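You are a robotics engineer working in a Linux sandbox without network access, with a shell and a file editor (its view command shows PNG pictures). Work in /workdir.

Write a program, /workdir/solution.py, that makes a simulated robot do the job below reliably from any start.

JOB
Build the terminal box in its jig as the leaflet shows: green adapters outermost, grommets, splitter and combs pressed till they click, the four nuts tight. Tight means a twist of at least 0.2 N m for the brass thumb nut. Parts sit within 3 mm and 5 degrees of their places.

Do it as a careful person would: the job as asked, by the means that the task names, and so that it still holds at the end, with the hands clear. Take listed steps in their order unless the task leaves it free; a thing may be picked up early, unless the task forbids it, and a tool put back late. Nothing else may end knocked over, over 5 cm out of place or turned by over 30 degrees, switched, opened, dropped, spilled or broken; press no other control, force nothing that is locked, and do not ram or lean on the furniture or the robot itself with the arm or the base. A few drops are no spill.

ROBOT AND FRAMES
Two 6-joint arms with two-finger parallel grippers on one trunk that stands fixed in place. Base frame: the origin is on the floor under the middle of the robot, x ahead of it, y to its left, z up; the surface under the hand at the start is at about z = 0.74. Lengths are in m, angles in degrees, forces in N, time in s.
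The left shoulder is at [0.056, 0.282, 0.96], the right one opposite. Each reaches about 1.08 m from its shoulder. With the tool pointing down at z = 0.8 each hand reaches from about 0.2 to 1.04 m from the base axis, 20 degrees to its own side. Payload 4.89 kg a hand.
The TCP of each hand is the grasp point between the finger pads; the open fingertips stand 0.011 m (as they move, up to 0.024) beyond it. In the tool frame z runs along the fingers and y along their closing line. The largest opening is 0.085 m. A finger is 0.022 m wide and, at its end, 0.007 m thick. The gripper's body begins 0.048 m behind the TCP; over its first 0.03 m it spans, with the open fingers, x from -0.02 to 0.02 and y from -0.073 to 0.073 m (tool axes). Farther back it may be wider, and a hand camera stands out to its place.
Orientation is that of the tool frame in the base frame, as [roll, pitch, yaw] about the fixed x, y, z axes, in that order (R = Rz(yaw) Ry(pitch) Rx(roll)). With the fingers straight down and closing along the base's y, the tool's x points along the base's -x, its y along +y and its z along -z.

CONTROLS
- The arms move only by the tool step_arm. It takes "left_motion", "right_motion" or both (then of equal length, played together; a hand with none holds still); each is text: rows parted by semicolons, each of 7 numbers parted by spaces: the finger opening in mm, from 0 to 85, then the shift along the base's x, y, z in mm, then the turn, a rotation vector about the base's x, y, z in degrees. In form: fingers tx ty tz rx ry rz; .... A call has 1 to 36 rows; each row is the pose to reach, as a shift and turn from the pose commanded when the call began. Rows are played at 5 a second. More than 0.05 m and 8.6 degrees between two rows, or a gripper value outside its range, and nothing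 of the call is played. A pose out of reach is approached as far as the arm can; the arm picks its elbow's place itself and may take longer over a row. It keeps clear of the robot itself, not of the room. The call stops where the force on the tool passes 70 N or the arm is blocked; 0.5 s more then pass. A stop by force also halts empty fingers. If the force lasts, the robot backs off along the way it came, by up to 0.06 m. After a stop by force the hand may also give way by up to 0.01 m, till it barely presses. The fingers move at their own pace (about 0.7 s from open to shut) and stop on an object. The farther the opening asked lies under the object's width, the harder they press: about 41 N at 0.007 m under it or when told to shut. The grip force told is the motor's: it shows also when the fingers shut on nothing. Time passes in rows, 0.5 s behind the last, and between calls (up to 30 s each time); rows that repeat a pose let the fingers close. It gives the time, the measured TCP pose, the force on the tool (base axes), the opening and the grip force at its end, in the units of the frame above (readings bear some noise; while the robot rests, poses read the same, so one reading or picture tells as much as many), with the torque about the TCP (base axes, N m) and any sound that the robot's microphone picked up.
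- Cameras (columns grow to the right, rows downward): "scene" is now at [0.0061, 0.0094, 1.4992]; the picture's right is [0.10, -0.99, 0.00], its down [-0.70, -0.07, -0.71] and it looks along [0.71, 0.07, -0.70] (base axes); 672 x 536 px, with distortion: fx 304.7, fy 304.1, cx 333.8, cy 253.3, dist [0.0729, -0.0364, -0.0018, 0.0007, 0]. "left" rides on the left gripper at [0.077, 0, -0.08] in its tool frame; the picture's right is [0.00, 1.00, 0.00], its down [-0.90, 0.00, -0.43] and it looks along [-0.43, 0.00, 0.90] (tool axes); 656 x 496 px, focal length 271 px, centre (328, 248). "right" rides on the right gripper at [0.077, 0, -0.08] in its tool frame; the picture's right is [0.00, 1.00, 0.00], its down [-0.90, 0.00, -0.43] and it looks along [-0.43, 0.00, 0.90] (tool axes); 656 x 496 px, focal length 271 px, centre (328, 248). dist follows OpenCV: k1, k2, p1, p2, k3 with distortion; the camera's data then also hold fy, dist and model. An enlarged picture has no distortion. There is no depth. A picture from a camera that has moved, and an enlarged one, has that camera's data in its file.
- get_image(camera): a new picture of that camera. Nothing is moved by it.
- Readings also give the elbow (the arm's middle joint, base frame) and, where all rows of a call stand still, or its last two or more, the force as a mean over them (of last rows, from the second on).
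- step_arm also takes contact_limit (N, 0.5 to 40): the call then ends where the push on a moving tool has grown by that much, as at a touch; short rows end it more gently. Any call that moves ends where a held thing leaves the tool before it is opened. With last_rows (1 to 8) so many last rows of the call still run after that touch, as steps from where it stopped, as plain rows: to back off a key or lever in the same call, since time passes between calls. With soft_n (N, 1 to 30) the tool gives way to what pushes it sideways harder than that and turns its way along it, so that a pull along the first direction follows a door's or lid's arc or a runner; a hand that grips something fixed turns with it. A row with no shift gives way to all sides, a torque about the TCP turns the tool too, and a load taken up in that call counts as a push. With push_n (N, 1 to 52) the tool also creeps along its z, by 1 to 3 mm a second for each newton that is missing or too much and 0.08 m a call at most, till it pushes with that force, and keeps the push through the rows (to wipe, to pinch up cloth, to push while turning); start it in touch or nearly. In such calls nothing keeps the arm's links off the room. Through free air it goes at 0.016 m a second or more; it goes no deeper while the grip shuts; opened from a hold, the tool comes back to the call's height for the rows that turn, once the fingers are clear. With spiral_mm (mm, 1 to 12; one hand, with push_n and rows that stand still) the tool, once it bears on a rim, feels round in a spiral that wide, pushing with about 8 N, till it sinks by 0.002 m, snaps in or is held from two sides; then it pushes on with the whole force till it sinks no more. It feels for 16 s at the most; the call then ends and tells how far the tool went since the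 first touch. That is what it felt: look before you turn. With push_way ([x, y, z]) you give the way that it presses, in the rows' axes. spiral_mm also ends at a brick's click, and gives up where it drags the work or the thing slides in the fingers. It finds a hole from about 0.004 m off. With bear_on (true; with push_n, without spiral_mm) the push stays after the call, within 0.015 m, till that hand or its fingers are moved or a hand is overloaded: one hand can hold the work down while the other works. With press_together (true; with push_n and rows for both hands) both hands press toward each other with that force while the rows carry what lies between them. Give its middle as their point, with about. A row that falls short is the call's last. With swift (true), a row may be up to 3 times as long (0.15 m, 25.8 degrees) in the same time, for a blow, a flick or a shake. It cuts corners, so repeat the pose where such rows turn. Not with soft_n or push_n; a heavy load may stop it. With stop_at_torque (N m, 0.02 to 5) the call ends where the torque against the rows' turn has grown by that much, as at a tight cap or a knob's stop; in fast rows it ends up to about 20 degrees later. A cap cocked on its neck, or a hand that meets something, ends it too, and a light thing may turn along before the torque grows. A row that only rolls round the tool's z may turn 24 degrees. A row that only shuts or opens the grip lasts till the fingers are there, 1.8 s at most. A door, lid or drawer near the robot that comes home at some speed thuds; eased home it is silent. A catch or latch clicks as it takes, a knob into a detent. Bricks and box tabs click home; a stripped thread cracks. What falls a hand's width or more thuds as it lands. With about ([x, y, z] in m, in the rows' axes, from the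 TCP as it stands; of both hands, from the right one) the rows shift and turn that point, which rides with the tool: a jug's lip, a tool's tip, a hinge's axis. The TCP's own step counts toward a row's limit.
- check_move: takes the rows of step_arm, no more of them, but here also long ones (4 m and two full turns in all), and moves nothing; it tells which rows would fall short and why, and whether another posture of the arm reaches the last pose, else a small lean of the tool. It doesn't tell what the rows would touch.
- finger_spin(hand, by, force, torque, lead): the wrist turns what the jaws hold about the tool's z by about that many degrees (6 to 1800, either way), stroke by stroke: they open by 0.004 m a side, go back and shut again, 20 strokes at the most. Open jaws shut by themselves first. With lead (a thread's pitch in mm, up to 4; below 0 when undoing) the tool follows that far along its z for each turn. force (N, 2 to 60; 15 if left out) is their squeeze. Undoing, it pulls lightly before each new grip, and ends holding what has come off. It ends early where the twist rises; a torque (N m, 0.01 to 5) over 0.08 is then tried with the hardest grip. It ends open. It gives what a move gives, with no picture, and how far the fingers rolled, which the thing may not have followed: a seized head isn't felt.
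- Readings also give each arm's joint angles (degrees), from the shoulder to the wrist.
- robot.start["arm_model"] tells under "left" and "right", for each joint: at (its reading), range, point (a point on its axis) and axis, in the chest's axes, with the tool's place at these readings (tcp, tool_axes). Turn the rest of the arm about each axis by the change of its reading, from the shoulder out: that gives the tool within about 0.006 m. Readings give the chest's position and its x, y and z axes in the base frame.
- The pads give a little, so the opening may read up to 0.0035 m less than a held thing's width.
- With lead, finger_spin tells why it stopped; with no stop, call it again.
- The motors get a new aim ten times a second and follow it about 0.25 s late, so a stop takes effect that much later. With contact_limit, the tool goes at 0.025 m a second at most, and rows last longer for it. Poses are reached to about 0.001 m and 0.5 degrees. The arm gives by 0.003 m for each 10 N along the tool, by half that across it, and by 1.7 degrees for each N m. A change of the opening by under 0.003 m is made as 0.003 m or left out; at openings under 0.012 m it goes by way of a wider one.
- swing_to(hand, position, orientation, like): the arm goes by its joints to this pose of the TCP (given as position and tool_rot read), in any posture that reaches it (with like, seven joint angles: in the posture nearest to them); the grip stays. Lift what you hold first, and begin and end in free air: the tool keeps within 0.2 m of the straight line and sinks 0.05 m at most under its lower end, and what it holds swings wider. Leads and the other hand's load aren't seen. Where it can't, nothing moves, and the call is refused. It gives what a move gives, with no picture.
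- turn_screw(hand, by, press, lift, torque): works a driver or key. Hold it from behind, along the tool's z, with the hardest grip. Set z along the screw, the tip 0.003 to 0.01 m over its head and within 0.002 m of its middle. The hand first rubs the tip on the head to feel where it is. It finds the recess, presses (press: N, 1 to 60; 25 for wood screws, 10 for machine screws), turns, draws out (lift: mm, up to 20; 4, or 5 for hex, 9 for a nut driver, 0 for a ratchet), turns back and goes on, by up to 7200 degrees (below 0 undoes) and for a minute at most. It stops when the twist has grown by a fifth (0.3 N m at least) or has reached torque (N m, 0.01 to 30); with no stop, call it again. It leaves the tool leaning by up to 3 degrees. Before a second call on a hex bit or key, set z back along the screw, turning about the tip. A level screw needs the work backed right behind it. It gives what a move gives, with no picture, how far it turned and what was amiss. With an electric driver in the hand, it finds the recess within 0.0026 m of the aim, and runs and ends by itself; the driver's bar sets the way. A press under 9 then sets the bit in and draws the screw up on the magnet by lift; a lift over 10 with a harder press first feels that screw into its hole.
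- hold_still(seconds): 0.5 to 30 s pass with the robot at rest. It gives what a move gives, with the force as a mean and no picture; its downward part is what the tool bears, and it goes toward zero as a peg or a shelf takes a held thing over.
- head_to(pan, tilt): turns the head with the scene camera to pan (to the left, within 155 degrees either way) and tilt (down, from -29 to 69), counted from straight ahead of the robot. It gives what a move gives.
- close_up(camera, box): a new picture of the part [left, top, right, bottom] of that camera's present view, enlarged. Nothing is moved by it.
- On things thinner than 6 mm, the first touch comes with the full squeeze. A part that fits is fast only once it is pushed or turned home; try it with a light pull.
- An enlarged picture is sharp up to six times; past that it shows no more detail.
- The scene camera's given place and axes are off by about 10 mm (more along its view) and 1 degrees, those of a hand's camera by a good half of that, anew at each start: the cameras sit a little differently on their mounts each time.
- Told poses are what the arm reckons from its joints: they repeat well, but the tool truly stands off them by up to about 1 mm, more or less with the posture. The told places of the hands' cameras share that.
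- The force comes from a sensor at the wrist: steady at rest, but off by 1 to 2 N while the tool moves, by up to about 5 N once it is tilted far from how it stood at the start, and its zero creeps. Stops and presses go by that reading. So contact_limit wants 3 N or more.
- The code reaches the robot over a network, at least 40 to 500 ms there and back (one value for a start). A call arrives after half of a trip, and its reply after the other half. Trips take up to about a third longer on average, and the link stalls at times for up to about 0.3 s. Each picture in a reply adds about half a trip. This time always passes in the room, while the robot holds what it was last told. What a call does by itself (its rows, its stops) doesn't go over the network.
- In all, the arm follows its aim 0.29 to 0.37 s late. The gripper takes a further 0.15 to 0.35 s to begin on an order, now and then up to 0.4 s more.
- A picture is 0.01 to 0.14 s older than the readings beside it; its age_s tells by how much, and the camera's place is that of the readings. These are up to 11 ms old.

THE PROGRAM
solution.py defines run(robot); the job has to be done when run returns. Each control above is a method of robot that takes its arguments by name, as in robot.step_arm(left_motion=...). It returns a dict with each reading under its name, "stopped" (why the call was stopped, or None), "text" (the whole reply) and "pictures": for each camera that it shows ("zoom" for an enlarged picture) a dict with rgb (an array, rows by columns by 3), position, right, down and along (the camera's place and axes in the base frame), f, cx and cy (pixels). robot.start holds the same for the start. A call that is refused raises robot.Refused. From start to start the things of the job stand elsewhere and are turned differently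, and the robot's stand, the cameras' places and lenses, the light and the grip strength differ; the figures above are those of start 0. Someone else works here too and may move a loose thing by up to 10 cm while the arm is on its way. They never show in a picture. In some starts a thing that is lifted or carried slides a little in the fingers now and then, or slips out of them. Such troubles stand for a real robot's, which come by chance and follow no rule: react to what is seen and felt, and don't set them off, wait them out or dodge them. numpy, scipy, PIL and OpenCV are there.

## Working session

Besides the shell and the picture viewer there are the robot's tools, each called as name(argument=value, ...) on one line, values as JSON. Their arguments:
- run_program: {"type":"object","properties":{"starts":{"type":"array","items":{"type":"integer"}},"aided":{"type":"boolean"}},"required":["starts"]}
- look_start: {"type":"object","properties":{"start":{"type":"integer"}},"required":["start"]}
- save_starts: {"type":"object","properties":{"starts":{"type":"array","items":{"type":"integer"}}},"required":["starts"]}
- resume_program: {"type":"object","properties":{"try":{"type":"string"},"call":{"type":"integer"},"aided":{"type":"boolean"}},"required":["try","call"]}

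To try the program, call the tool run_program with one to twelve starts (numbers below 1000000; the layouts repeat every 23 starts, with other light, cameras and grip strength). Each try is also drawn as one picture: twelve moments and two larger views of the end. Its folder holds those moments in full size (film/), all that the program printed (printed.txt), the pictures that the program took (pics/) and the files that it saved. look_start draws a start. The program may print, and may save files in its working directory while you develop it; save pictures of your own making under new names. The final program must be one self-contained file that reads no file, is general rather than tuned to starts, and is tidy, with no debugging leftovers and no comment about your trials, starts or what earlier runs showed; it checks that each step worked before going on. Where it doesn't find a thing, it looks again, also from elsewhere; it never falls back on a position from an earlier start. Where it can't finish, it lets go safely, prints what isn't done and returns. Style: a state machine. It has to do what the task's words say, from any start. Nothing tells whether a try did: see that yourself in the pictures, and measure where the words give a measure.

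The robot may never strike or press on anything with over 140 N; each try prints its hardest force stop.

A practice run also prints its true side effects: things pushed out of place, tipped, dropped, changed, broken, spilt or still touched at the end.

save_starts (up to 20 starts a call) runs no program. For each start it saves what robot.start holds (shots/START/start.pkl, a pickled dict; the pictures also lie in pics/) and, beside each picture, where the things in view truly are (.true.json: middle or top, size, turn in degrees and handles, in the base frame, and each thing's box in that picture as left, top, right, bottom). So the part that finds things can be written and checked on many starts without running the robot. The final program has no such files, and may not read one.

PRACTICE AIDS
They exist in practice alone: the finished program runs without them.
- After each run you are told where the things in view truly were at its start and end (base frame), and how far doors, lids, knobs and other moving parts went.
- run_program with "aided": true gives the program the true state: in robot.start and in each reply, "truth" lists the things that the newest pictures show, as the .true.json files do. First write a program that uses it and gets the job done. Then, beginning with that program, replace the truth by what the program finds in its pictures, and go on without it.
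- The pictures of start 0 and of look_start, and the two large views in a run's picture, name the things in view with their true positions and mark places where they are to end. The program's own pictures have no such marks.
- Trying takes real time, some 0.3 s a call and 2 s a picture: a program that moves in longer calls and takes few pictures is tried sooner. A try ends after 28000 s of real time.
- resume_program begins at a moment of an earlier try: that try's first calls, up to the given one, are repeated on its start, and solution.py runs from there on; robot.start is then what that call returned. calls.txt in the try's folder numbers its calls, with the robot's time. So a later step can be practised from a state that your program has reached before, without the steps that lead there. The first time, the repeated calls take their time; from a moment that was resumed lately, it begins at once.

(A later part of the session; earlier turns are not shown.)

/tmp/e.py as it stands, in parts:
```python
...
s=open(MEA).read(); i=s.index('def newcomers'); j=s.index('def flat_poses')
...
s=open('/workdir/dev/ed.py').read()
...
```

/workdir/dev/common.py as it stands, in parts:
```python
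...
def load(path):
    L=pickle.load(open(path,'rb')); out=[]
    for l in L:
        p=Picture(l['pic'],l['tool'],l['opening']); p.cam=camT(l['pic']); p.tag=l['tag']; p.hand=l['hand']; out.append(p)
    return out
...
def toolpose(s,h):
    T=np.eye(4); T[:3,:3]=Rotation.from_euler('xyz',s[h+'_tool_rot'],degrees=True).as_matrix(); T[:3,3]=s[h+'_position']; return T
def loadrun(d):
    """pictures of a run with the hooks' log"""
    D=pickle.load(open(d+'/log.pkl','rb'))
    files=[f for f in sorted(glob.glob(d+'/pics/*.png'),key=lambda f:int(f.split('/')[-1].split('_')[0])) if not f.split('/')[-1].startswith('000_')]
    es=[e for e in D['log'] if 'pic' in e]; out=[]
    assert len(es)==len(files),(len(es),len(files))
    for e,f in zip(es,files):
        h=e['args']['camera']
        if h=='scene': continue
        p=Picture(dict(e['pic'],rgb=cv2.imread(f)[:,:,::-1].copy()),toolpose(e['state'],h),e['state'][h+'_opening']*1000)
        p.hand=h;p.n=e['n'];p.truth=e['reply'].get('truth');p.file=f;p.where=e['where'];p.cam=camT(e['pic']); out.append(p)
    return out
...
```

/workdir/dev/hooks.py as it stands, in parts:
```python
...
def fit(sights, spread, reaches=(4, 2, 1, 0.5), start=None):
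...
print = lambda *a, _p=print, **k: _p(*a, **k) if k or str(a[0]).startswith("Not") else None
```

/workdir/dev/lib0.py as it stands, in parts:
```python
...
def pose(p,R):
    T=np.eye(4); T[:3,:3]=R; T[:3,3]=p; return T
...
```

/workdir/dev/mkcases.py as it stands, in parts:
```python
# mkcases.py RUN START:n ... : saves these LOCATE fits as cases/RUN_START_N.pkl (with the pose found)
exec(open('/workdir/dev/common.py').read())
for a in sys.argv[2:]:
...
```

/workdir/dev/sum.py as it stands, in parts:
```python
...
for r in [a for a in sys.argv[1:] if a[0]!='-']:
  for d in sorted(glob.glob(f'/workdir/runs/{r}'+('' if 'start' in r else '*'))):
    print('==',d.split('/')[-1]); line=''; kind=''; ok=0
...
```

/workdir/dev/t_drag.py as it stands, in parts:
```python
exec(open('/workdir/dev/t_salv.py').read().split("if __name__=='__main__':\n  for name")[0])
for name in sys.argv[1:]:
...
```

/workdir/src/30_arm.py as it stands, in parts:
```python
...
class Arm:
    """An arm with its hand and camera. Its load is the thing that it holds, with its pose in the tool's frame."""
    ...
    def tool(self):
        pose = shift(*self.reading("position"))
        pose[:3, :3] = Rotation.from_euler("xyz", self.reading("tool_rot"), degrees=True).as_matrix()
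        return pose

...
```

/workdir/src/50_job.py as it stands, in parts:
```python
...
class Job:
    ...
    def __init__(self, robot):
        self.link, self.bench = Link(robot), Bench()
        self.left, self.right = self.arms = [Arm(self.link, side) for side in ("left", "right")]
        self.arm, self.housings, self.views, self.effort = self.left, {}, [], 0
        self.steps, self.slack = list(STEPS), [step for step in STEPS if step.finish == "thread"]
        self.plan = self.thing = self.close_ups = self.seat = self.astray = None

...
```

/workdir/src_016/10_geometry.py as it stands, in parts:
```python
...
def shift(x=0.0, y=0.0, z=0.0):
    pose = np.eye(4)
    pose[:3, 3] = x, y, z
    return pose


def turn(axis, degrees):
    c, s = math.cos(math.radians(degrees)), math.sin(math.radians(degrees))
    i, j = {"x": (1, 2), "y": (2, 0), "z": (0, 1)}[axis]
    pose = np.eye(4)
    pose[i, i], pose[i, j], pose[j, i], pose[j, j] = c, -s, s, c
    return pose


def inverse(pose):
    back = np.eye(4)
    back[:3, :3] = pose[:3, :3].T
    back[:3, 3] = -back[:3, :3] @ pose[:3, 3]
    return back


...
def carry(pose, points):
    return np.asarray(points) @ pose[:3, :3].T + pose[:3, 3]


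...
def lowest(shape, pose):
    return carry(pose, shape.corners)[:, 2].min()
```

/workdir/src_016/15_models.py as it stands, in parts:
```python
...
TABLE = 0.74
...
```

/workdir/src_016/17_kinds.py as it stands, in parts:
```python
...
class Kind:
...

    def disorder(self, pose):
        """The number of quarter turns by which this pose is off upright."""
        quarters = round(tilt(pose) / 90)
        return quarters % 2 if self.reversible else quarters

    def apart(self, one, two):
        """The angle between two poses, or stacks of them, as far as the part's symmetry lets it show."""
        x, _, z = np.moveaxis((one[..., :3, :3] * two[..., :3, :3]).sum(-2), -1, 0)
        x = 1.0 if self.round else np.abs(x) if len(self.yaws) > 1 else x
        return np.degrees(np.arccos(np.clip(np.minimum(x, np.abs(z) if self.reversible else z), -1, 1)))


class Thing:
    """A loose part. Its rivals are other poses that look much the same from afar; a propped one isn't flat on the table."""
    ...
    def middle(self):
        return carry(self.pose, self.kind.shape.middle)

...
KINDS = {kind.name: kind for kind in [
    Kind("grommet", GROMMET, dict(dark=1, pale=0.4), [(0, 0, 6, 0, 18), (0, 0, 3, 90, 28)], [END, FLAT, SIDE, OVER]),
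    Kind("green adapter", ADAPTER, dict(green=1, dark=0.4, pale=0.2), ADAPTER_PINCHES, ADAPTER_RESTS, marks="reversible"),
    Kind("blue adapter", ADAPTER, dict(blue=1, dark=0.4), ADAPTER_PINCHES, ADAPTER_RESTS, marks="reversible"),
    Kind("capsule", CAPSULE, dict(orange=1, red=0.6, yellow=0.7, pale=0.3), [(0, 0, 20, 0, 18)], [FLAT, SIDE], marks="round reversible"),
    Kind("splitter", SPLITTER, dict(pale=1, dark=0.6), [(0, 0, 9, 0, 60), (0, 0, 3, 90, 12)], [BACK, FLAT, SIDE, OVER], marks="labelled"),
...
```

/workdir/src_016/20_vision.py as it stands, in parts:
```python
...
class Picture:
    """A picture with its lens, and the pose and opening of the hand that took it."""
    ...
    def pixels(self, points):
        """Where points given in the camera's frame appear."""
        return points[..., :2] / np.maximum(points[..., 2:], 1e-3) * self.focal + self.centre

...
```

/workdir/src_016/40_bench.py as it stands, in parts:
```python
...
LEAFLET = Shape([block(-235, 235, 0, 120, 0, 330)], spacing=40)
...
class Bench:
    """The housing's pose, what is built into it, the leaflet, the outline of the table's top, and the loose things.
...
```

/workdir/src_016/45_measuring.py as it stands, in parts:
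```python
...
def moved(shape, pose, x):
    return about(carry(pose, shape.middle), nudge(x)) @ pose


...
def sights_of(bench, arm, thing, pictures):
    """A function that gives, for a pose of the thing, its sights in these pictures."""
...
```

View /workdir/v/a.png

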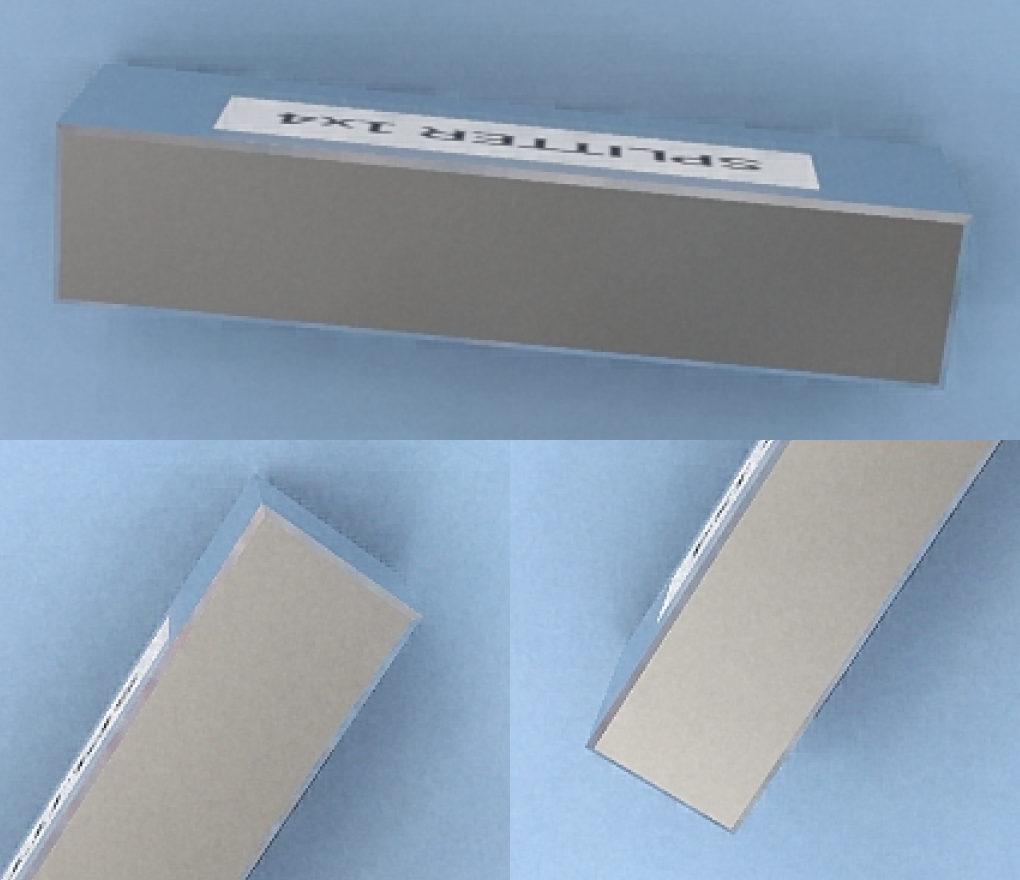

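```bash
cd /workdir && sed -n 38,60p dev/common.py; cat > dev/t_aim.py <<'EOF'
# t_aim.py KIND RUN... : replays the first close-up of each AIM that led to a grip; lead of the gripped reading over all others
exec(open('/workdir/dev/common.py').read())
import os,json
def aims(kindname,runs):
    for r in runs:
      for d in sorted(glob.glob(f'/workdir/runs/{r}'+('' if 'start' in r else '_start*'))):
        D=pickle.load(open(d+'/log.pkl','rb'))
        files=[f for f in sorted(glob.glob(d+'/pics/*.png'),key=lambda f:int(f.split('/')[-1].split('_')[0])) if not f.split('/')[-1].startswith('000_')]
        E=[e for e in D['log'] if 'pic' in e]; F={e['n']:(e,f) for e,f in zip(E,files)}
        S=[s for s in D['notes'] if s['who']=='state']
        for a,p,nx in zip(S,S[1:],S[2:]):
            if a['name']=='aim' and a['kind']==kindname and (p['name']=='pick' and nx['name']!='recover' or p['name']=='aim' and os.environ.get('ALL')):
                ns=[n for n in F if a['n']<n<=p['n'] and F[n][0]['call']=='close_up']
                if not ns: continue
                h=F[ns[0]][0]['args']['camera']; k=h=='right'
                arm=Arm(None,h); arm.mount,arm.table_colour=p['mounts'][k],p['colours'][k]
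                b=Bench(); b.housing=p['housing']; b.top=p['top']; b.loose=[Thing(KINDS[x],q,sc) for x,q,sc in p['loose']]
                b.built=[(KINDS[x].shape,s) for x,s in p['built']]; b.leaflet=[(LEAFLET,q) for q in p['leaflet']]
                P=[]
                for n in ns:
                    e,f=F[n]; P.append(Picture(dict(e['pic'],rgb=cv2.imread(f)[:,:,::-1].copy()),toolpose(e['state'],h),e['state'][h+'_opening']*1000))
                back=inverse(P[0].tool@arm.mount)
                t=min((t for t in b.loose if t.kind.name==kindname),key=lambda t:np.linalg.norm(P[0].pixels(carry(back,t.middle))-P[0].size/2))
                if abs(lowest(t.kind.shape,t.pose)-TABLE)<0.002 and not t.askew or t.kind.name=='nut' and abs(lowest(t.kind.shape,t.pose)-TABLE)<0.002 or 'adapter' in kindname and abs(lowest(t.kind.shape,t.pose)-TABLE)<0.001:
                    yield d.split('/')[-1].replace('_start',':')+':%d'%ns[0],b,arm,t,P
def leads(b,arm,t,P):
    kind=t.kind; shape=kind.shape; sights=sights_of(b,arm,t,P); eye=(P[0].tool@arm.mount)[:3,3]
    def run(g):
        f=fit(sights(g),[4,4,0.3,0,0,0 if kind.round and abs(g[2,2])>0.9 else 6],(3,2,1,0.5)); return f,moved(shape,g,f.x)
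    true,tp=run(t.pose); best=None
    axis=np.argmin(np.abs(t.pose[2,:3])); base=math.degrees(math.atan2(t.pose[1,axis],t.pose[0,axis]))
    for k,rest in enumerate(kind.rests):
        for yaw in (0,90,180,270):
            g=turn('z',base+yaw)@rest; z=TABLE+carry(g,shape.middle)[2]
            m=eye+(t.middle-eye)*(z-eye[2])/(t.middle[2]-eye[2]); g=shift(m[0],m[1],TABLE)@g
            if kind.apart(g,t.pose)<25 or kind.round and abs(rest[2,2])>0.9 and yaw: continue
            if shape.radius>0.03 and abs(g[:3,0]@t.pose[:3,0])<0.7: continue
            f,q=run(g)
            if kind.apart(q,tp)>20 and kind.disorder(q)!=kind.disorder(tp) and (not best or f.evidence>best[0].evidence): best=f,k
    return true,best
if __name__=='__main__':
    kind=KINDS[sys.argv[1]]; A=list(aims(kind.name,sys.argv[2:]))
    for variant in os.environ.get('MODELS','').split(';'):
        if variant: kind.shape=eval(variant)
        R=[(name,kind.disorder(t.pose),*leads(b,arm,t,P[:1])) for name,b,arm,t,P in A]
        print('==',variant[:100])
        for dis in sorted({r[1] for r in R}):
            Q=sorted((r for r in R if r[1]==dis),key=lambda r:r[2].evidence-r[3][0].evidence)
            print(' disorder',dis,'n',len(Q),'median ev %d sup %.2f min sup %.2f'%(np.median([r[2].evidence for r in Q]),np.median([r[2].support for r in Q]),min(r[2].support for r in Q)),'| least leads:',' '.join('%s %d(r%d)'%(r[0],r[2].evidence-r[3][0].evidence,r[3][1]) for r in Q[:6]))
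EOF
export OMP_NUM_THREADS=1 OPENBLAS_NUM_THREADS=1
L='[np.array([[x, -6, z] for x, z in outline(40, 10, 0, 0, 14)])]'
(MODELS=";Shape([block(-30,30,-6,6,0,20.9,0.4,1.1)],$L,1.0)" python3 dev/t_aim.py splitter 014 017 018 > v/o1.txt 2>&1 &
MODELS="Shape([block(-30,30,-6,6,0,20.9,0.55,1.1)],$L,1.0);Shape([block(-30,30,-6,6,0,21,0.5,1.2)],$L,1.0)" python3 dev/t_aim.py splitter 014 017 018 > v/o2.txt 2>&1; wait); cat v/o1.txt v/o2.txt | cut -c1-260
```

```text
    """pictures of a run with the hooks' log"""
    D=pickle.load(open(d+'/log.pkl','rb'))
    files=[f for f in sorted(glob.glob(d+'/pics/*.png'),key=lambda f:int(f.split('/')[-1].split('_')[0])) if not f.split('/')[-1].startswith('000_')]
    es=[e for e in D['log'] if 'pic' in e]; out=[]
    assert len(es)==len(files),(len(es),len(files))
    for e,f in zip(es,files):
        h=e['args']['camera']
        if h=='scene': continue
        p=Picture(dict(e['pic'],rgb=cv2.imread(f)[:,:,::-1].copy()),toolpose(e['state'],h),e['state'][h+'_opening']*1000)
        p.hand=h;p.n=e['n'];p.truth=e['reply'].get('truth');p.file=f;p.where=e['where'];p.cam=camT(e['pic']); out.append(p)
    return out
PAL=np.array([[200,150,110],[255,255,255],[0,0,0],[255,0,0],[0,200,0],[0,255,255],[0,140,255],[0,0,255]],np.uint8)
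def tintview(p,table): return PAL[tint_map(p,table)]
== 
 disorder 0 n 35 median ev 79 sup 0.71 min sup 0.61 | least leads: 018:111:245 -20(r3) 018:109:263 -9(r3) 014:37:311 32(r3) 017:72:295 43(r3) 017:82:261 48(r3) 017:79:261 48(r3)
 disorder 1 n 48 median ev 136 sup 0.69 min sup 0.59 | least leads: 017:84:262 60(r1) 017:82:246 85(r1) 014:31:286 110(r1) 018:109:248 116(r1) 014:42:223 128(r1) 018:111:212 129(r1)
== Shape([block(-30,30,-6,6,0,20.9,0.4,1.1)],[np.array([[x, -6, z] for x, z in outline(40, 10, 0, 0, 14
 disorder 0 n 35 median ev 115 sup 0.69 min sup 0.59 | least leads: 017:81:234 51(r3) 014:31:300 64(r3) 017:72:295 64(r3) 018:230008:298 69(r3) 014:30:270 70(r3) 017:82:261 71(r3)
 disorder 1 n 48 median ev 193 sup 0.73 min sup 0.60 | least leads: 017:82:246 118(r1) 017:81:219 161(r1) 018:690014:262 169(r1) 017:84:262 171(r1) 018:110:269 176(r1) 014:31:286 182(r1)
== Shape([block(-30,30,-6,6,0,20.9,0.55,1.1)],[np.array([[x, -6, z] for x, z in outline(40, 10, 0, 0, 1
 disorder 0 n 35 median ev 116 sup 0.68 min sup 0.58 | least leads: 017:72:295 36(r3) 014:31:300 47(r3) 018:110:284 51(r3) 014:30:270 58(r3) 017:81:234 59(r3) 018:230008:298 62(r3)
 disorder 1 n 48 median ev 182 sup 0.72 min sup 0.61 | least leads: 017:82:246 148(r1) 018:690014:262 156(r1) 017:81:219 179(r1) 017:84:262 183(r3) 014:31:286 184(r3) 018:93:241 188(r1)
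== Shape([block(-30,30,-6,6,0,21,0.5,1.2)],[np.array([[x, -6, z] for x, z in outline(40, 10, 0, 0, 14)]
 disorder 0 n 35 median ev 123 sup 0.69 min sup 0.59 | least leads: 017:72:295 38(r3) 014:31:300 53(r3) 017:81:234 63(r3) 018:110:284 64(r3) 014:30:270 66(r3) 018:230008:298 69(r3)
 disorder 1 n 48 median ev 192 sup 0.72 min sup 0.63 | least leads: 018:690014:262 139(r1) 017:82:246 165(r1) 014:42:223 180(r1) 017:81:219 185(r1) 014:37:281 189(r1) 018:111:212 205(r1)
```

```bash
cd /workdir && ls && wc -l src/*.py && cat build.sh && grep -n "block(-30, 30" src/15_models.py && grep -n "close_ups" src/*.py
```

```text
__pycache__
build.sh
cases
dev
mont.py
pics
runs
shots
solution.py
src
src_011
src_012
src_012b
src_014
src_015
src_016
start0
v
    20 src/00_head.py
   179 src/10_geometry.py
    97 src/15_models.py
    93 src/17_kinds.py
   115 src/20_vision.py
   191 src/25_finding.py
   224 src/30_arm.py
   308 src/40_bench.py
   127 src/45_measuring.py
   134 src/47_fallen.py
   430 src/50_job.py
  1918 total
#!/bin/bash
# ./build.sh [dev [extra python]]
cd /workdir; cat src/*.py > solution.py
if [ "$1" = dev ]; then cat dev/hooks.py >> solution.py; echo "$2" >> solution.py; fi
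python3 -m py_compile solution.py
59:SPLITTER = Shape([block(-30, 30, -6, 6, 0, 20.9, 0, 1.1)], [np.array([[x, -6, z] for x, z in outline(40, 10, 0, 0, 14)])], 1.0)
src/50_job.py:30:        self.plan = self.thing = self.close_ups = self.seat = self.astray = None
src/50_job.py:164:        self.close_ups, enough = [], 0.42 if thing.score == 1.0 else 0.54
src/50_job.py:166:            if not self.close_ups and not thing.propped:
src/50_job.py:173:            self.close_ups.append(arm.look(thing.middle, kind.shape.radius + 0.008))
src/50_job.py:174:            pose, support, lead = fit_loose(bench, arm, thing, self.close_ups, likely_poses(thing))
src/50_job.py:175:            if support < 0.25 or support > 0.55 and lead > 15 and len(self.close_ups) > thing.propped:
src/50_job.py:192:        pose, support, _ = fit_loose(self.bench, arm, thing, self.close_ups + [near], [thing.pose])
```

```bash
cd /workdir && cat src/50_job.py
```

```text
# ---------------------------------------------------------------------------------------------------------------------
# The job, as a state machine
# ---------------------------------------------------------------------------------------------------------------------

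State = enum.Enum("State", "SURVEY CALIBRATE NEXT SEARCH AIM PICK STAGE INSERT PRESS THREAD CHECK TIGHTEN "
                           "RECOVER RETRACE LOCATE DRAG LEAVE END")
EFFORT = {State.AIM: 1, State.TIGHTEN: 1, State.RECOVER: 1, State.LOCATE: 2, State.SEARCH: 4}
PATIENCE = 45
SURE = 0.35
TORQUE = 0.3
SLACK = {None: 0.0015, "press": 0.0026, "thread": 0.0075}
FINISH = {None: State.CHECK, "press": State.PRESS, "thread": State.THREAD}
SURVEY_VIEWS = [("left", 0.79, 0.45), ("right", 0.79, -0.1), ("left", 0.79, 0.15), ("right", 0.75, -0.3), ("left", 0.72, 0.65)]


class Job:
    """Each state is a method that does one thing, checks it, and names the next state.

    views are pictures of the table from times when all was in order; astray is where a part was last that is now
    neither held, nor known to lie somewhere, nor checked in its seat.
    """

    def __init__(self, robot):
        self.link, self.bench = Link(robot), Bench()
        self.left, self.right = self.arms = [Arm(self.link, side) for side in ("left", "right")]
        self.arm, self.housings, self.views, self.effort = self.left, {}, [], 0
        self.steps, self.slack = list(STEPS), [step for step in STEPS if step.finish == "thread"]
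        self.plan = self.thing = self.close_ups = self.seat = self.astray = None

    @property
    def step(self):
        return self.steps[0]

    @property
    def kinds(self):
        return list(dict.fromkeys(step.kind for step in self.steps))

    @property
    def missing(self):
        return self.bench.count(self.step.kind) < sum(step.kind is self.step.kind for step in self.steps)

    def run(self):
        """Goes from state to state, till the job is done or one step has taken too much effort."""
        state = State.SURVEY
        while state is not State.END:
            if state in EFFORT:
                self.effort += EFFORT[state]
                state = state if self.effort <= PATIENCE else State.LEAVE
            try:
                state = getattr(self, state.name.lower())()
            except (Mishap, ValueError, cv2.error) as mishap:
                print(f"{state.name}: {mishap}")
                self.effort += PATIENCE // 2 * isinstance(mishap, Collision)
                state = State.END if state is State.LEAVE else State.RECOVER

    def use(self, arm):
        """Sends the other arm out of the way."""
        if arm is not self.arm:
            self.go(self.arm.home)
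        self.arm, self.bench.housing = arm, self.housings.get(arm, self.bench.housing)
        return arm

    def preferred(self):
        return sorted(self.arms, key=lambda arm: arm is not self.arm)

    def go(self, goal, opening=None):
        if goal is None:
            raise Mishap(f"the {self.arm.side} arm can't reach there")
        self.arm.asked = self.arm.asked if opening is None else opening
        self.arm.travel(goal, self.bench.leaflet)

    def circle(self, point, distance, roll):
        """Takes the camera to one side of the point after another, beginning with the wrist at this roll."""
        for turned in [roll] + sorted((-115, 0, 115), key=lambda other: abs(other - roll))[1:]:
            self.go(self.arm.viewpoint(point, distance, turned), 85)
            yield

    def is_seated(self, pose, height):
        """Whether the step's part, at this pose, is in line with its seat and no more than the height over it."""
        kind, seat = self.step.kind, self.bench.housing @ self.step.seat
        x, y, z = carry(pose, kind.shape.middle) - carry(seat, kind.shape.middle)
        return kind.apart(pose, seat) < 5 and math.hypot(x, y) < 0.0025 and -0.004 < z < height

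    def lose(self, thing):
        self.bench.loose.remove(thing)
        self.astray = thing.middle

    def survey(self):
        """Looks over the table for the housing."""
        best, self.views = (0.0, None), []
        for number, (side, x, y) in enumerate(SURVEY_VIEWS):
            arm = self.use(getattr(self, side))
            self.go(tool_pose([x, y, 1.16 - 0.01 * (self.effort % 5)]), 85)
            picture = arm.look()
            arm.table_colour = table_colour(picture)
            self.views.append((arm, picture))
            best = max(best, spot_housing(arm, picture), key=lambda one: one[0])
            if number and best[0] > 0.3:
                self.bench.housing, self.housings = best[1], {}
                return State.CALIBRATE
        self.effort += EFFORT[State.SEARCH]
        raise Mishap("the housing wasn't found")

    def calibrate(self):
        """Measures each hand's camera against the housing, and lists what lies on the table."""
        for arm in (self.right, self.left):
            self.use(arm)
            pictures = []
            for roll in (0, 95, -95):
                self.go(arm.viewpoint(self.bench.housing[:3, 3], 0.25 + 0.015 * (self.effort % 3), roll))
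                pictures.append(arm.look())
            mount, housing, sure = fit_mount(pictures, self.bench.housing)
            if not sure and self.effort < 3:
                raise Mishap(f"the {arm.side} camera's place is in doubt")
            arm.mount, self.bench.housing, self.housings[arm] = mount, housing, housing
            self.views += [(arm, picture) for picture in pictures]
        self.bench.find_leaflet(self.views)
        for arm, picture in self.views:
            self.bench.notice(arm, picture, self.kinds)
        return State.NEXT

    def next(self):
        """Chooses a part for the leaflet's next step: first of all one that lies where it may be in the way."""
        if not self.steps:
            return State.TIGHTEN if self.slack else State.LEAVE
        things = [thing for thing in self.bench.loose if thing.kind is self.step.kind]
        for self.thing in sorted(things, key=lambda one: (not one.propped, one.score < 0.6, not one.upright,
                                                          np.linalg.norm(one.middle - self.arm.tool[:3, 3]))):
            self.plan = self.bench.plan(self.arms, self.thing, self.step)
            if self.plan:
                return State.AIM
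            if self.thing.propped:
                return State.DRAG
        if self.missing:
            return State.SEARCH
        self.thing = max(things, key=lambda one: one.score)
        if self.thing.score == 1.0:
            return State.DRAG
        self.lose(self.thing)
        return State.LOCATE

    def notice_all(self):
        """Takes a picture, and looks in it also for parts of the kind needed that touch other things."""
        picture = self.arm.look()
        self.bench.notice(self.arm, picture, self.kinds, any_rest=True)
        self.bench.notice(self.arm, picture, [self.step.kind], any_rest=True, masked=self.bench.loose)

    def search(self):
        """Looks over the table till all parts of the kind that is needed have shown."""
        self.bench.blocked.clear()
        for side, x, y in SURVEY_VIEWS:
            self.use(getattr(self, side))
            self.go(tool_pose([x, y, 1.1]), 85)
            self.notice_all()
            if not self.missing:
                return State.NEXT
        return State.NEXT if self.astray is None else State.LOCATE

    def aim(self):
        """Measures the thing from above, from more sides if its pose is in doubt, and plans again from what that shows."""
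        arm, bench, thing, kind = self.use(self.plan.arm), self.bench, self.thing, self.step.kind
        self.close_ups, enough = [], 0.42 if thing.score == 1.0 else 0.54
        for _ in self.circle(thing.middle, 0.17 + 0.6 * kind.shape.radius, arm.posture(self.plan.thing.pose @ self.plan.grip).roll):
            if not self.close_ups and not thing.propped:
                picture, expected = arm.look(), thing.middle
                bench.notice(arm, picture, self.kinds, any_rest=True)
                self.views += [(arm, picture)] * (self.astray is None)
                thing = min((one for one in bench.loose if one.kind is kind), key=lambda one: np.linalg.norm(one.middle - expected), default=None)
                if not thing or np.linalg.norm(thing.middle - expected) > 0.03:
                    return State.NEXT
            self.close_ups.append(arm.look(thing.middle, kind.shape.radius + 0.008))
            pose, support, lead = fit_loose(bench, arm, thing, self.close_ups, likely_poses(thing))
            if support < 0.25 or support > 0.55 and lead > 15 and len(self.close_ups) > thing.propped:
                break
        if support < enough:
            self.lose(thing)
            return State.LOCATE if self.missing else State.NEXT
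        self.thing, thing.pose, thing.score, thing.rivals = thing, bench.standing(kind, pose).pose, 1.0, []
        self.plan = bench.plan(self.preferred(), thing, self.step)
        return State.NEXT if not self.plan else State.PICK if self.plan.arm is arm else State.AIM

    def pick(self):
        """Measures the thing once more from just above it, grips it, and lifts it."""
        plan, arm, thing, shape = self.plan, self.arm, self.thing, self.step.kind.shape
        self.lose(thing)
        grasp = plan.thing.pose @ plan.grip
        above = max(0.012, carry(thing.pose, shape.corners)[:, 2].max() + 0.006 - lowest(hand_shape(round(plan.opening)), grasp))
        self.go(backed(grasp, above), plan.opening)
        near = arm.look(thing.middle, shape.radius + 0.008)
        pose, support, _ = fit_loose(self.bench, arm, thing, self.close_ups + [near], [thing.pose])
        if support < SURE:
            raise Mishap(f"the {thing.kind.name} isn't where it was")
        grasp, thing.pose = pose @ inverse(thing.pose) @ grasp, pose
        arm.move(backed(grasp, above))
        self.bench.blocked.append(grasp)
        unloaded = arm.reading("force")[2]
        if arm.lower(backed(grasp, 0.0005), 6) > 0.002:
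            raise Mishap(f"the fingers met something on their way to the {thing.kind.name}")
        arm.move(grasp)
        arm.fingers(plan.width - 8)
        if not -3 < arm.opening - plan.width < (2 if plan.final else (plan.opening - plan.width) / 2):
            arm.release(plan.opening)
            raise Mishap(f"the {thing.kind.name} isn't between the fingers")
        error = difference(arm.tool, grasp)
        arm.load = Thing(thing.kind, nudge(-error * [1, 0, 1, 0, 1, 0]) @ inverse(plan.grip))
        self.link.heard, self.seat, self.astray = "", raised(plan.goal, -thing.kind.above), None
        for height in (0.008, 0.012, 0.02) if thing.propped else (0.015,):
            arm.rise(height)
            if thing.propped and unloaded - arm.reading("force")[2] > 2.5 + thing.kind.weight:
                arm.lower(grasp, 8)
                arm.release(plan.opening)
                self.astray = thing.middle
                raise Mishap(f"the {thing.kind.name} is wedged")
        self.bench.blocked.clear()
        return State.INSERT if plan.final else State.STAGE

    def stage(self):
        """Sets the part down on the table, feeling for the table's top.

        One that was bound for its seat goes back; if it didn't go in, what may be in its way is looked for.
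        """
        plan, arm = self.plan, self.arm
        place = plan.thing.pose if plan.final else plan.goal
        down = place @ inverse(arm.load.pose)
        self.go(raised(down, 0.02))
        arm.lower(raised(down, -0.001), 4)
        arm.release(plan.opening)
        self.thing = self.bench.standing(self.step.kind, place)
        self.bench.loose.append(self.thing)
        arm.rise()
        if self.thing.askew:
            self.lose(self.thing)
            return State.RETRACE
        return State.NEXT if self.astray is None else State.LOCATE

    def measure_load(self):
        """Finds how the part sits in the fingers now, and tells whether that showed clearly."""
        arm = self.arm
        pose, support = fit_held(self.bench, arm, arm.look(carry(arm.tool, arm.load.middle), arm.load.kind.shape.radius + 0.008))
        arm.load.pose = pose if support > SURE else arm.load.pose
        return support > SURE

    def insert(self):
        """Measures the held part against the housing, and lowers it into its seat; where it catches, feels round for the way in."""
        plan, arm, step, kind = self.plan, self.arm, self.step, self.step.kind
        depth, slack = step.entry - step.seat[2, 3] - kind.above, SLACK[step.finish]

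        def short():
            return carry(arm.tool, arm.load.middle)[2] - carry(goal, kind.shape.middle)[2]

        self.go(raised(plan.goal, depth + 0.012) @ inverse(arm.load.pose))
        goal = fit_housing(self.bench, arm, arm.look()) @ inverse(self.bench.housing) @ plan.goal
        if not self.measure_load():
            raise Mishap(f"the {kind.name} has shifted in the fingers")
        self.seat, self.astray = raised(goal, -kind.above), goal[:3, 3]
        arm.move(raised(goal, depth + 0.004) @ inverse(arm.load.pose))
        arm.lower(goal @ inverse(arm.load.pose), 8)
        if short() > slack:
            self.measure_load()
        if short() > slack:
            arm.push(12, 3, **(dict(spiral_mm=2.5) if short() > depth - 0.003 else {}))
            arm.lower(raised(arm.tool, -max(short(), 0.0)), 8)
        if short() > slack + 0.0005:
            raise Mishap(f"the {kind.name} doesn't go in")
        arm.release(plan.width + RELEASE)
        return FINISH[step.finish]

    def press(self):
        """Presses on the part with the shut fingers, harder and harder till it clicks."""
        arm, shape = self.arm, self.step.kind.shape
        top = gripping(carry(self.seat, [0, 0, shape.high[2]]), heading(arm.tool @ DOWN) + 90, 0, 0)
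        arm.rise(shape.high[2] + 0.005)
        arm.fingers(0)
        arm.move(raised(top, 0.007))
        for force in (20, 35, 52) if arm.lower(top, 5) < 0.005 else ():
            arm.push(force, 2)
            if "snap" in self.link.heard:
                break
        return State.CHECK

    def spin(self, by, **options):
        reply = self.link.call("finger_spin", hand=self.arm.side, by=by, force=20, lead=1, **options)
        self.arm.asked = self.arm.opening
        return reply["fingers rolled"], reply["stopped"]

    def thread(self):
        """Runs the nut down, but not onto the cover: a single tight nut would lever its far side off the studs."""
        self.arm.fingers(self.plan.opening)
        self.arm.move(raised(self.seat @ self.plan.grip, 0.004), stride=0.01)
        left = 1440
        while left > 60:
            rolled, stopped = self.spin(left)
            left -= rolled
            if stopped or not rolled:
                break
        return State.CHECK

    def check(self):
        """Looks at the part in its seat, from more sides if in doubt. A part that is pressed in must have clicked."""
        arm, step, shape, pictures = self.arm, self.step, self.step.kind.shape, []
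        middle, clicked = carry(self.seat, shape.middle), "snap" in self.link.heard
        arm.rise()
        if step.finish == "press" and not clicked:
            return State.LOCATE
        for _ in self.circle((middle + self.bench.housing[:3, 3]) / 2, 0.22, arm.posture(arm.tool).roll):
            pictures.append(arm.look(middle, shape.radius + 0.008))
            pose, support = fit_seated(self.bench, arm, pictures, shape, self.seat)
            if support > 0.45 and (step.finish == "press" or self.is_seated(pose, 0.0045 if step.finish else 0.0028)):
                self.views.append((arm, arm.look()))
                self.bench.built.append((shape, step.seat))
                self.steps, self.effort, self.astray = self.steps[1:], 0, None
                return State.NEXT
        return State.LOCATE

    def tighten(self):
        """Tightens the next nut. As that shifts the cover, a nut that has turned far is tried again after the others."""
        step = self.slack[0]
        nut = Thing(step.kind, self.bench.housing @ step.seat)
        plan = self.bench.seating(self.preferred(), nut, step)
        if not plan:
            raise Mishap("a nut is out of reach")
        arm = self.use(plan.arm)
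        grasp = raised(self.bench.housing @ step.seat @ plan.grip, 0.001)
        self.go(raised(grasp, 0.02), plan.opening)
        if arm.lower(grasp, 6) > 0.002:
            raise Mishap("the fingers met something on their way to a nut")
        rolled, stopped = self.spin(900, torque=TORQUE)
        arm.rise()
        if stopped:
            self.slack = self.slack[1:] + [step] * (rolled > 60 or "torque asked" not in stopped)
        return State.NEXT

    def recover(self):
        """Frees the hand. A part that is still held is put down to be taken afresh; one that is lost is looked for."""
        arm = self.arm
        if arm.load:
            arm.fingers(arm.asked)
            if arm.empty:
                self.astray, arm.load = carry(arm.tool, arm.load.middle), None
        arm.rise()
        if len(self.housings) < len(self.arms):
            return State.SURVEY
        if arm.load:
            return State.STAGE
        if self.astray is None or not self.missing:
            return State.NEXT
        return State.RETRACE if self.effort % 12 < 6 else State.LOCATE

    def retrace(self):
        """Looks whether the lost part lies flat on the table near where it was last."""
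        for _ in itertools.islice(self.circle(np.r_[self.astray[:2], TABLE], 0.28, self.arm.posture(self.arm.tool).roll), 2):
            self.notice_all()
            if not self.missing:
                return State.NEXT
        return State.LOCATE

    def earlier_views(self, point):
        """The views that show this point, the newest and nearest first."""
        merits = []
        for age, (arm, picture) in enumerate(reversed(self.views)):
            camera = picture.tool @ arm.mount
            seen = carry(inverse(camera), ring(0.04, 8) @ np.eye(3)[:2] + point)
            hidden = finger_shape(85).hides(arm.mount[:3, 3], carry(arm.mount, seen)) | ~picture.shows(picture.pixels(seen))
            distance = np.linalg.norm(camera[:3, 3] - point)
            merits.append((camera[2, 3] - point[2]) ** 2 / distance ** 3 * (1 - hidden.mean()) ** 2 / (3 + age))
        return [self.views[-1 - age] for age in np.argsort(merits)[::-1]]

    def suspects(self):
        """Where the lost part may be, and from where that was seen: at what is new since an earlier view, or where it was last."""
        near = np.r_[self.astray[:2], TABLE + 0.025]
        for number, (arm, before) in enumerate(self.earlier_views(near)[:2]):
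            self.use(arm)
            self.go(before.tool, 85)
            after = arm.look()
            for point in newcomers(arm, before, after, near)[:2]:
                yield point, (after.tool @ arm.mount)[:3, 3]
            if not number:
                yield near, near + UP

    def locate(self):
        """Finds the lost part wherever and however it lies."""
        bench, kind = self.bench, self.step.kind
        for point, eye in self.suspects():
            bench.loose = [one for one in bench.loose if one.score > 0.75 or math.dist(one.middle[:2], point[:2]) > 0.03]
            sides = self.circle(point, 0.17 + 0.6 * kind.shape.radius, self.arm.posture(self.arm.tool).roll)
            pictures = [self.arm.look(point, 1.2 * kind.shape.radius + 0.02) for _ in sides]
            thing = fit_fallen(bench, self.arm, kind, list(fallen_poses(bench, self.arm, kind, pictures, eye, point)), pictures)
            if thing.score > 0.52:
                return self.take_up(thing)
        return State.SEARCH

    def take_up(self, thing):
        """Goes on with a part that has been found again: from its seat if it has fallen into it, else as a loose thing."""
        plan, step = self.plan, self.step
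        if plan and plan.final and self.is_seated(thing.pose, SLACK[step.finish] + 0.001):
            self.use(plan.arm)
            self.go(raised(self.seat @ plan.grip, 0.03), plan.opening)
            return FINISH[step.finish]
        self.bench.add(Thing(thing.kind, self.bench.standing(thing.kind, thing.pose).pose, propped=thing.propped))
        return State.NEXT

    def drag(self):
        """Slides a part that can't be gripped where it lies, with the shut fingers pressed lightly on it."""
        arm, tool, way = self.bench.dragging(self.preferred(), self.thing)
        self.use(arm)
        self.lose(self.thing)
        self.go(raised(tool, 0.03) if arm.reaches(tool) else None, 0)
        arm.lower(raised(tool, -0.004), 4)
        arm.push(5, 4, way, push_way=[0, 0, -1], soft_n=10)
        return State.RECOVER

    def leave(self):
        """Tells what isn't done, sets down what is held, and takes the hand away."""
        arm = self.arm
        for step in self.steps:
            print(f"Not done: the {step.kind.name} isn't built in.")
        if self.slack:
            print(f"Not done: {len(self.slack)} of the nuts may not be tight.")
        if arm.load:
            arm.lower(raised(arm.tool, max(TABLE - arm.corners(arm.tool)[:, 2].min(), -0.07)), 4)
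            arm.release(arm.opening + 8)
        arm.rise()
        self.go(arm.home)
        return State.END


def run(robot):
    Job(robot).run()
```

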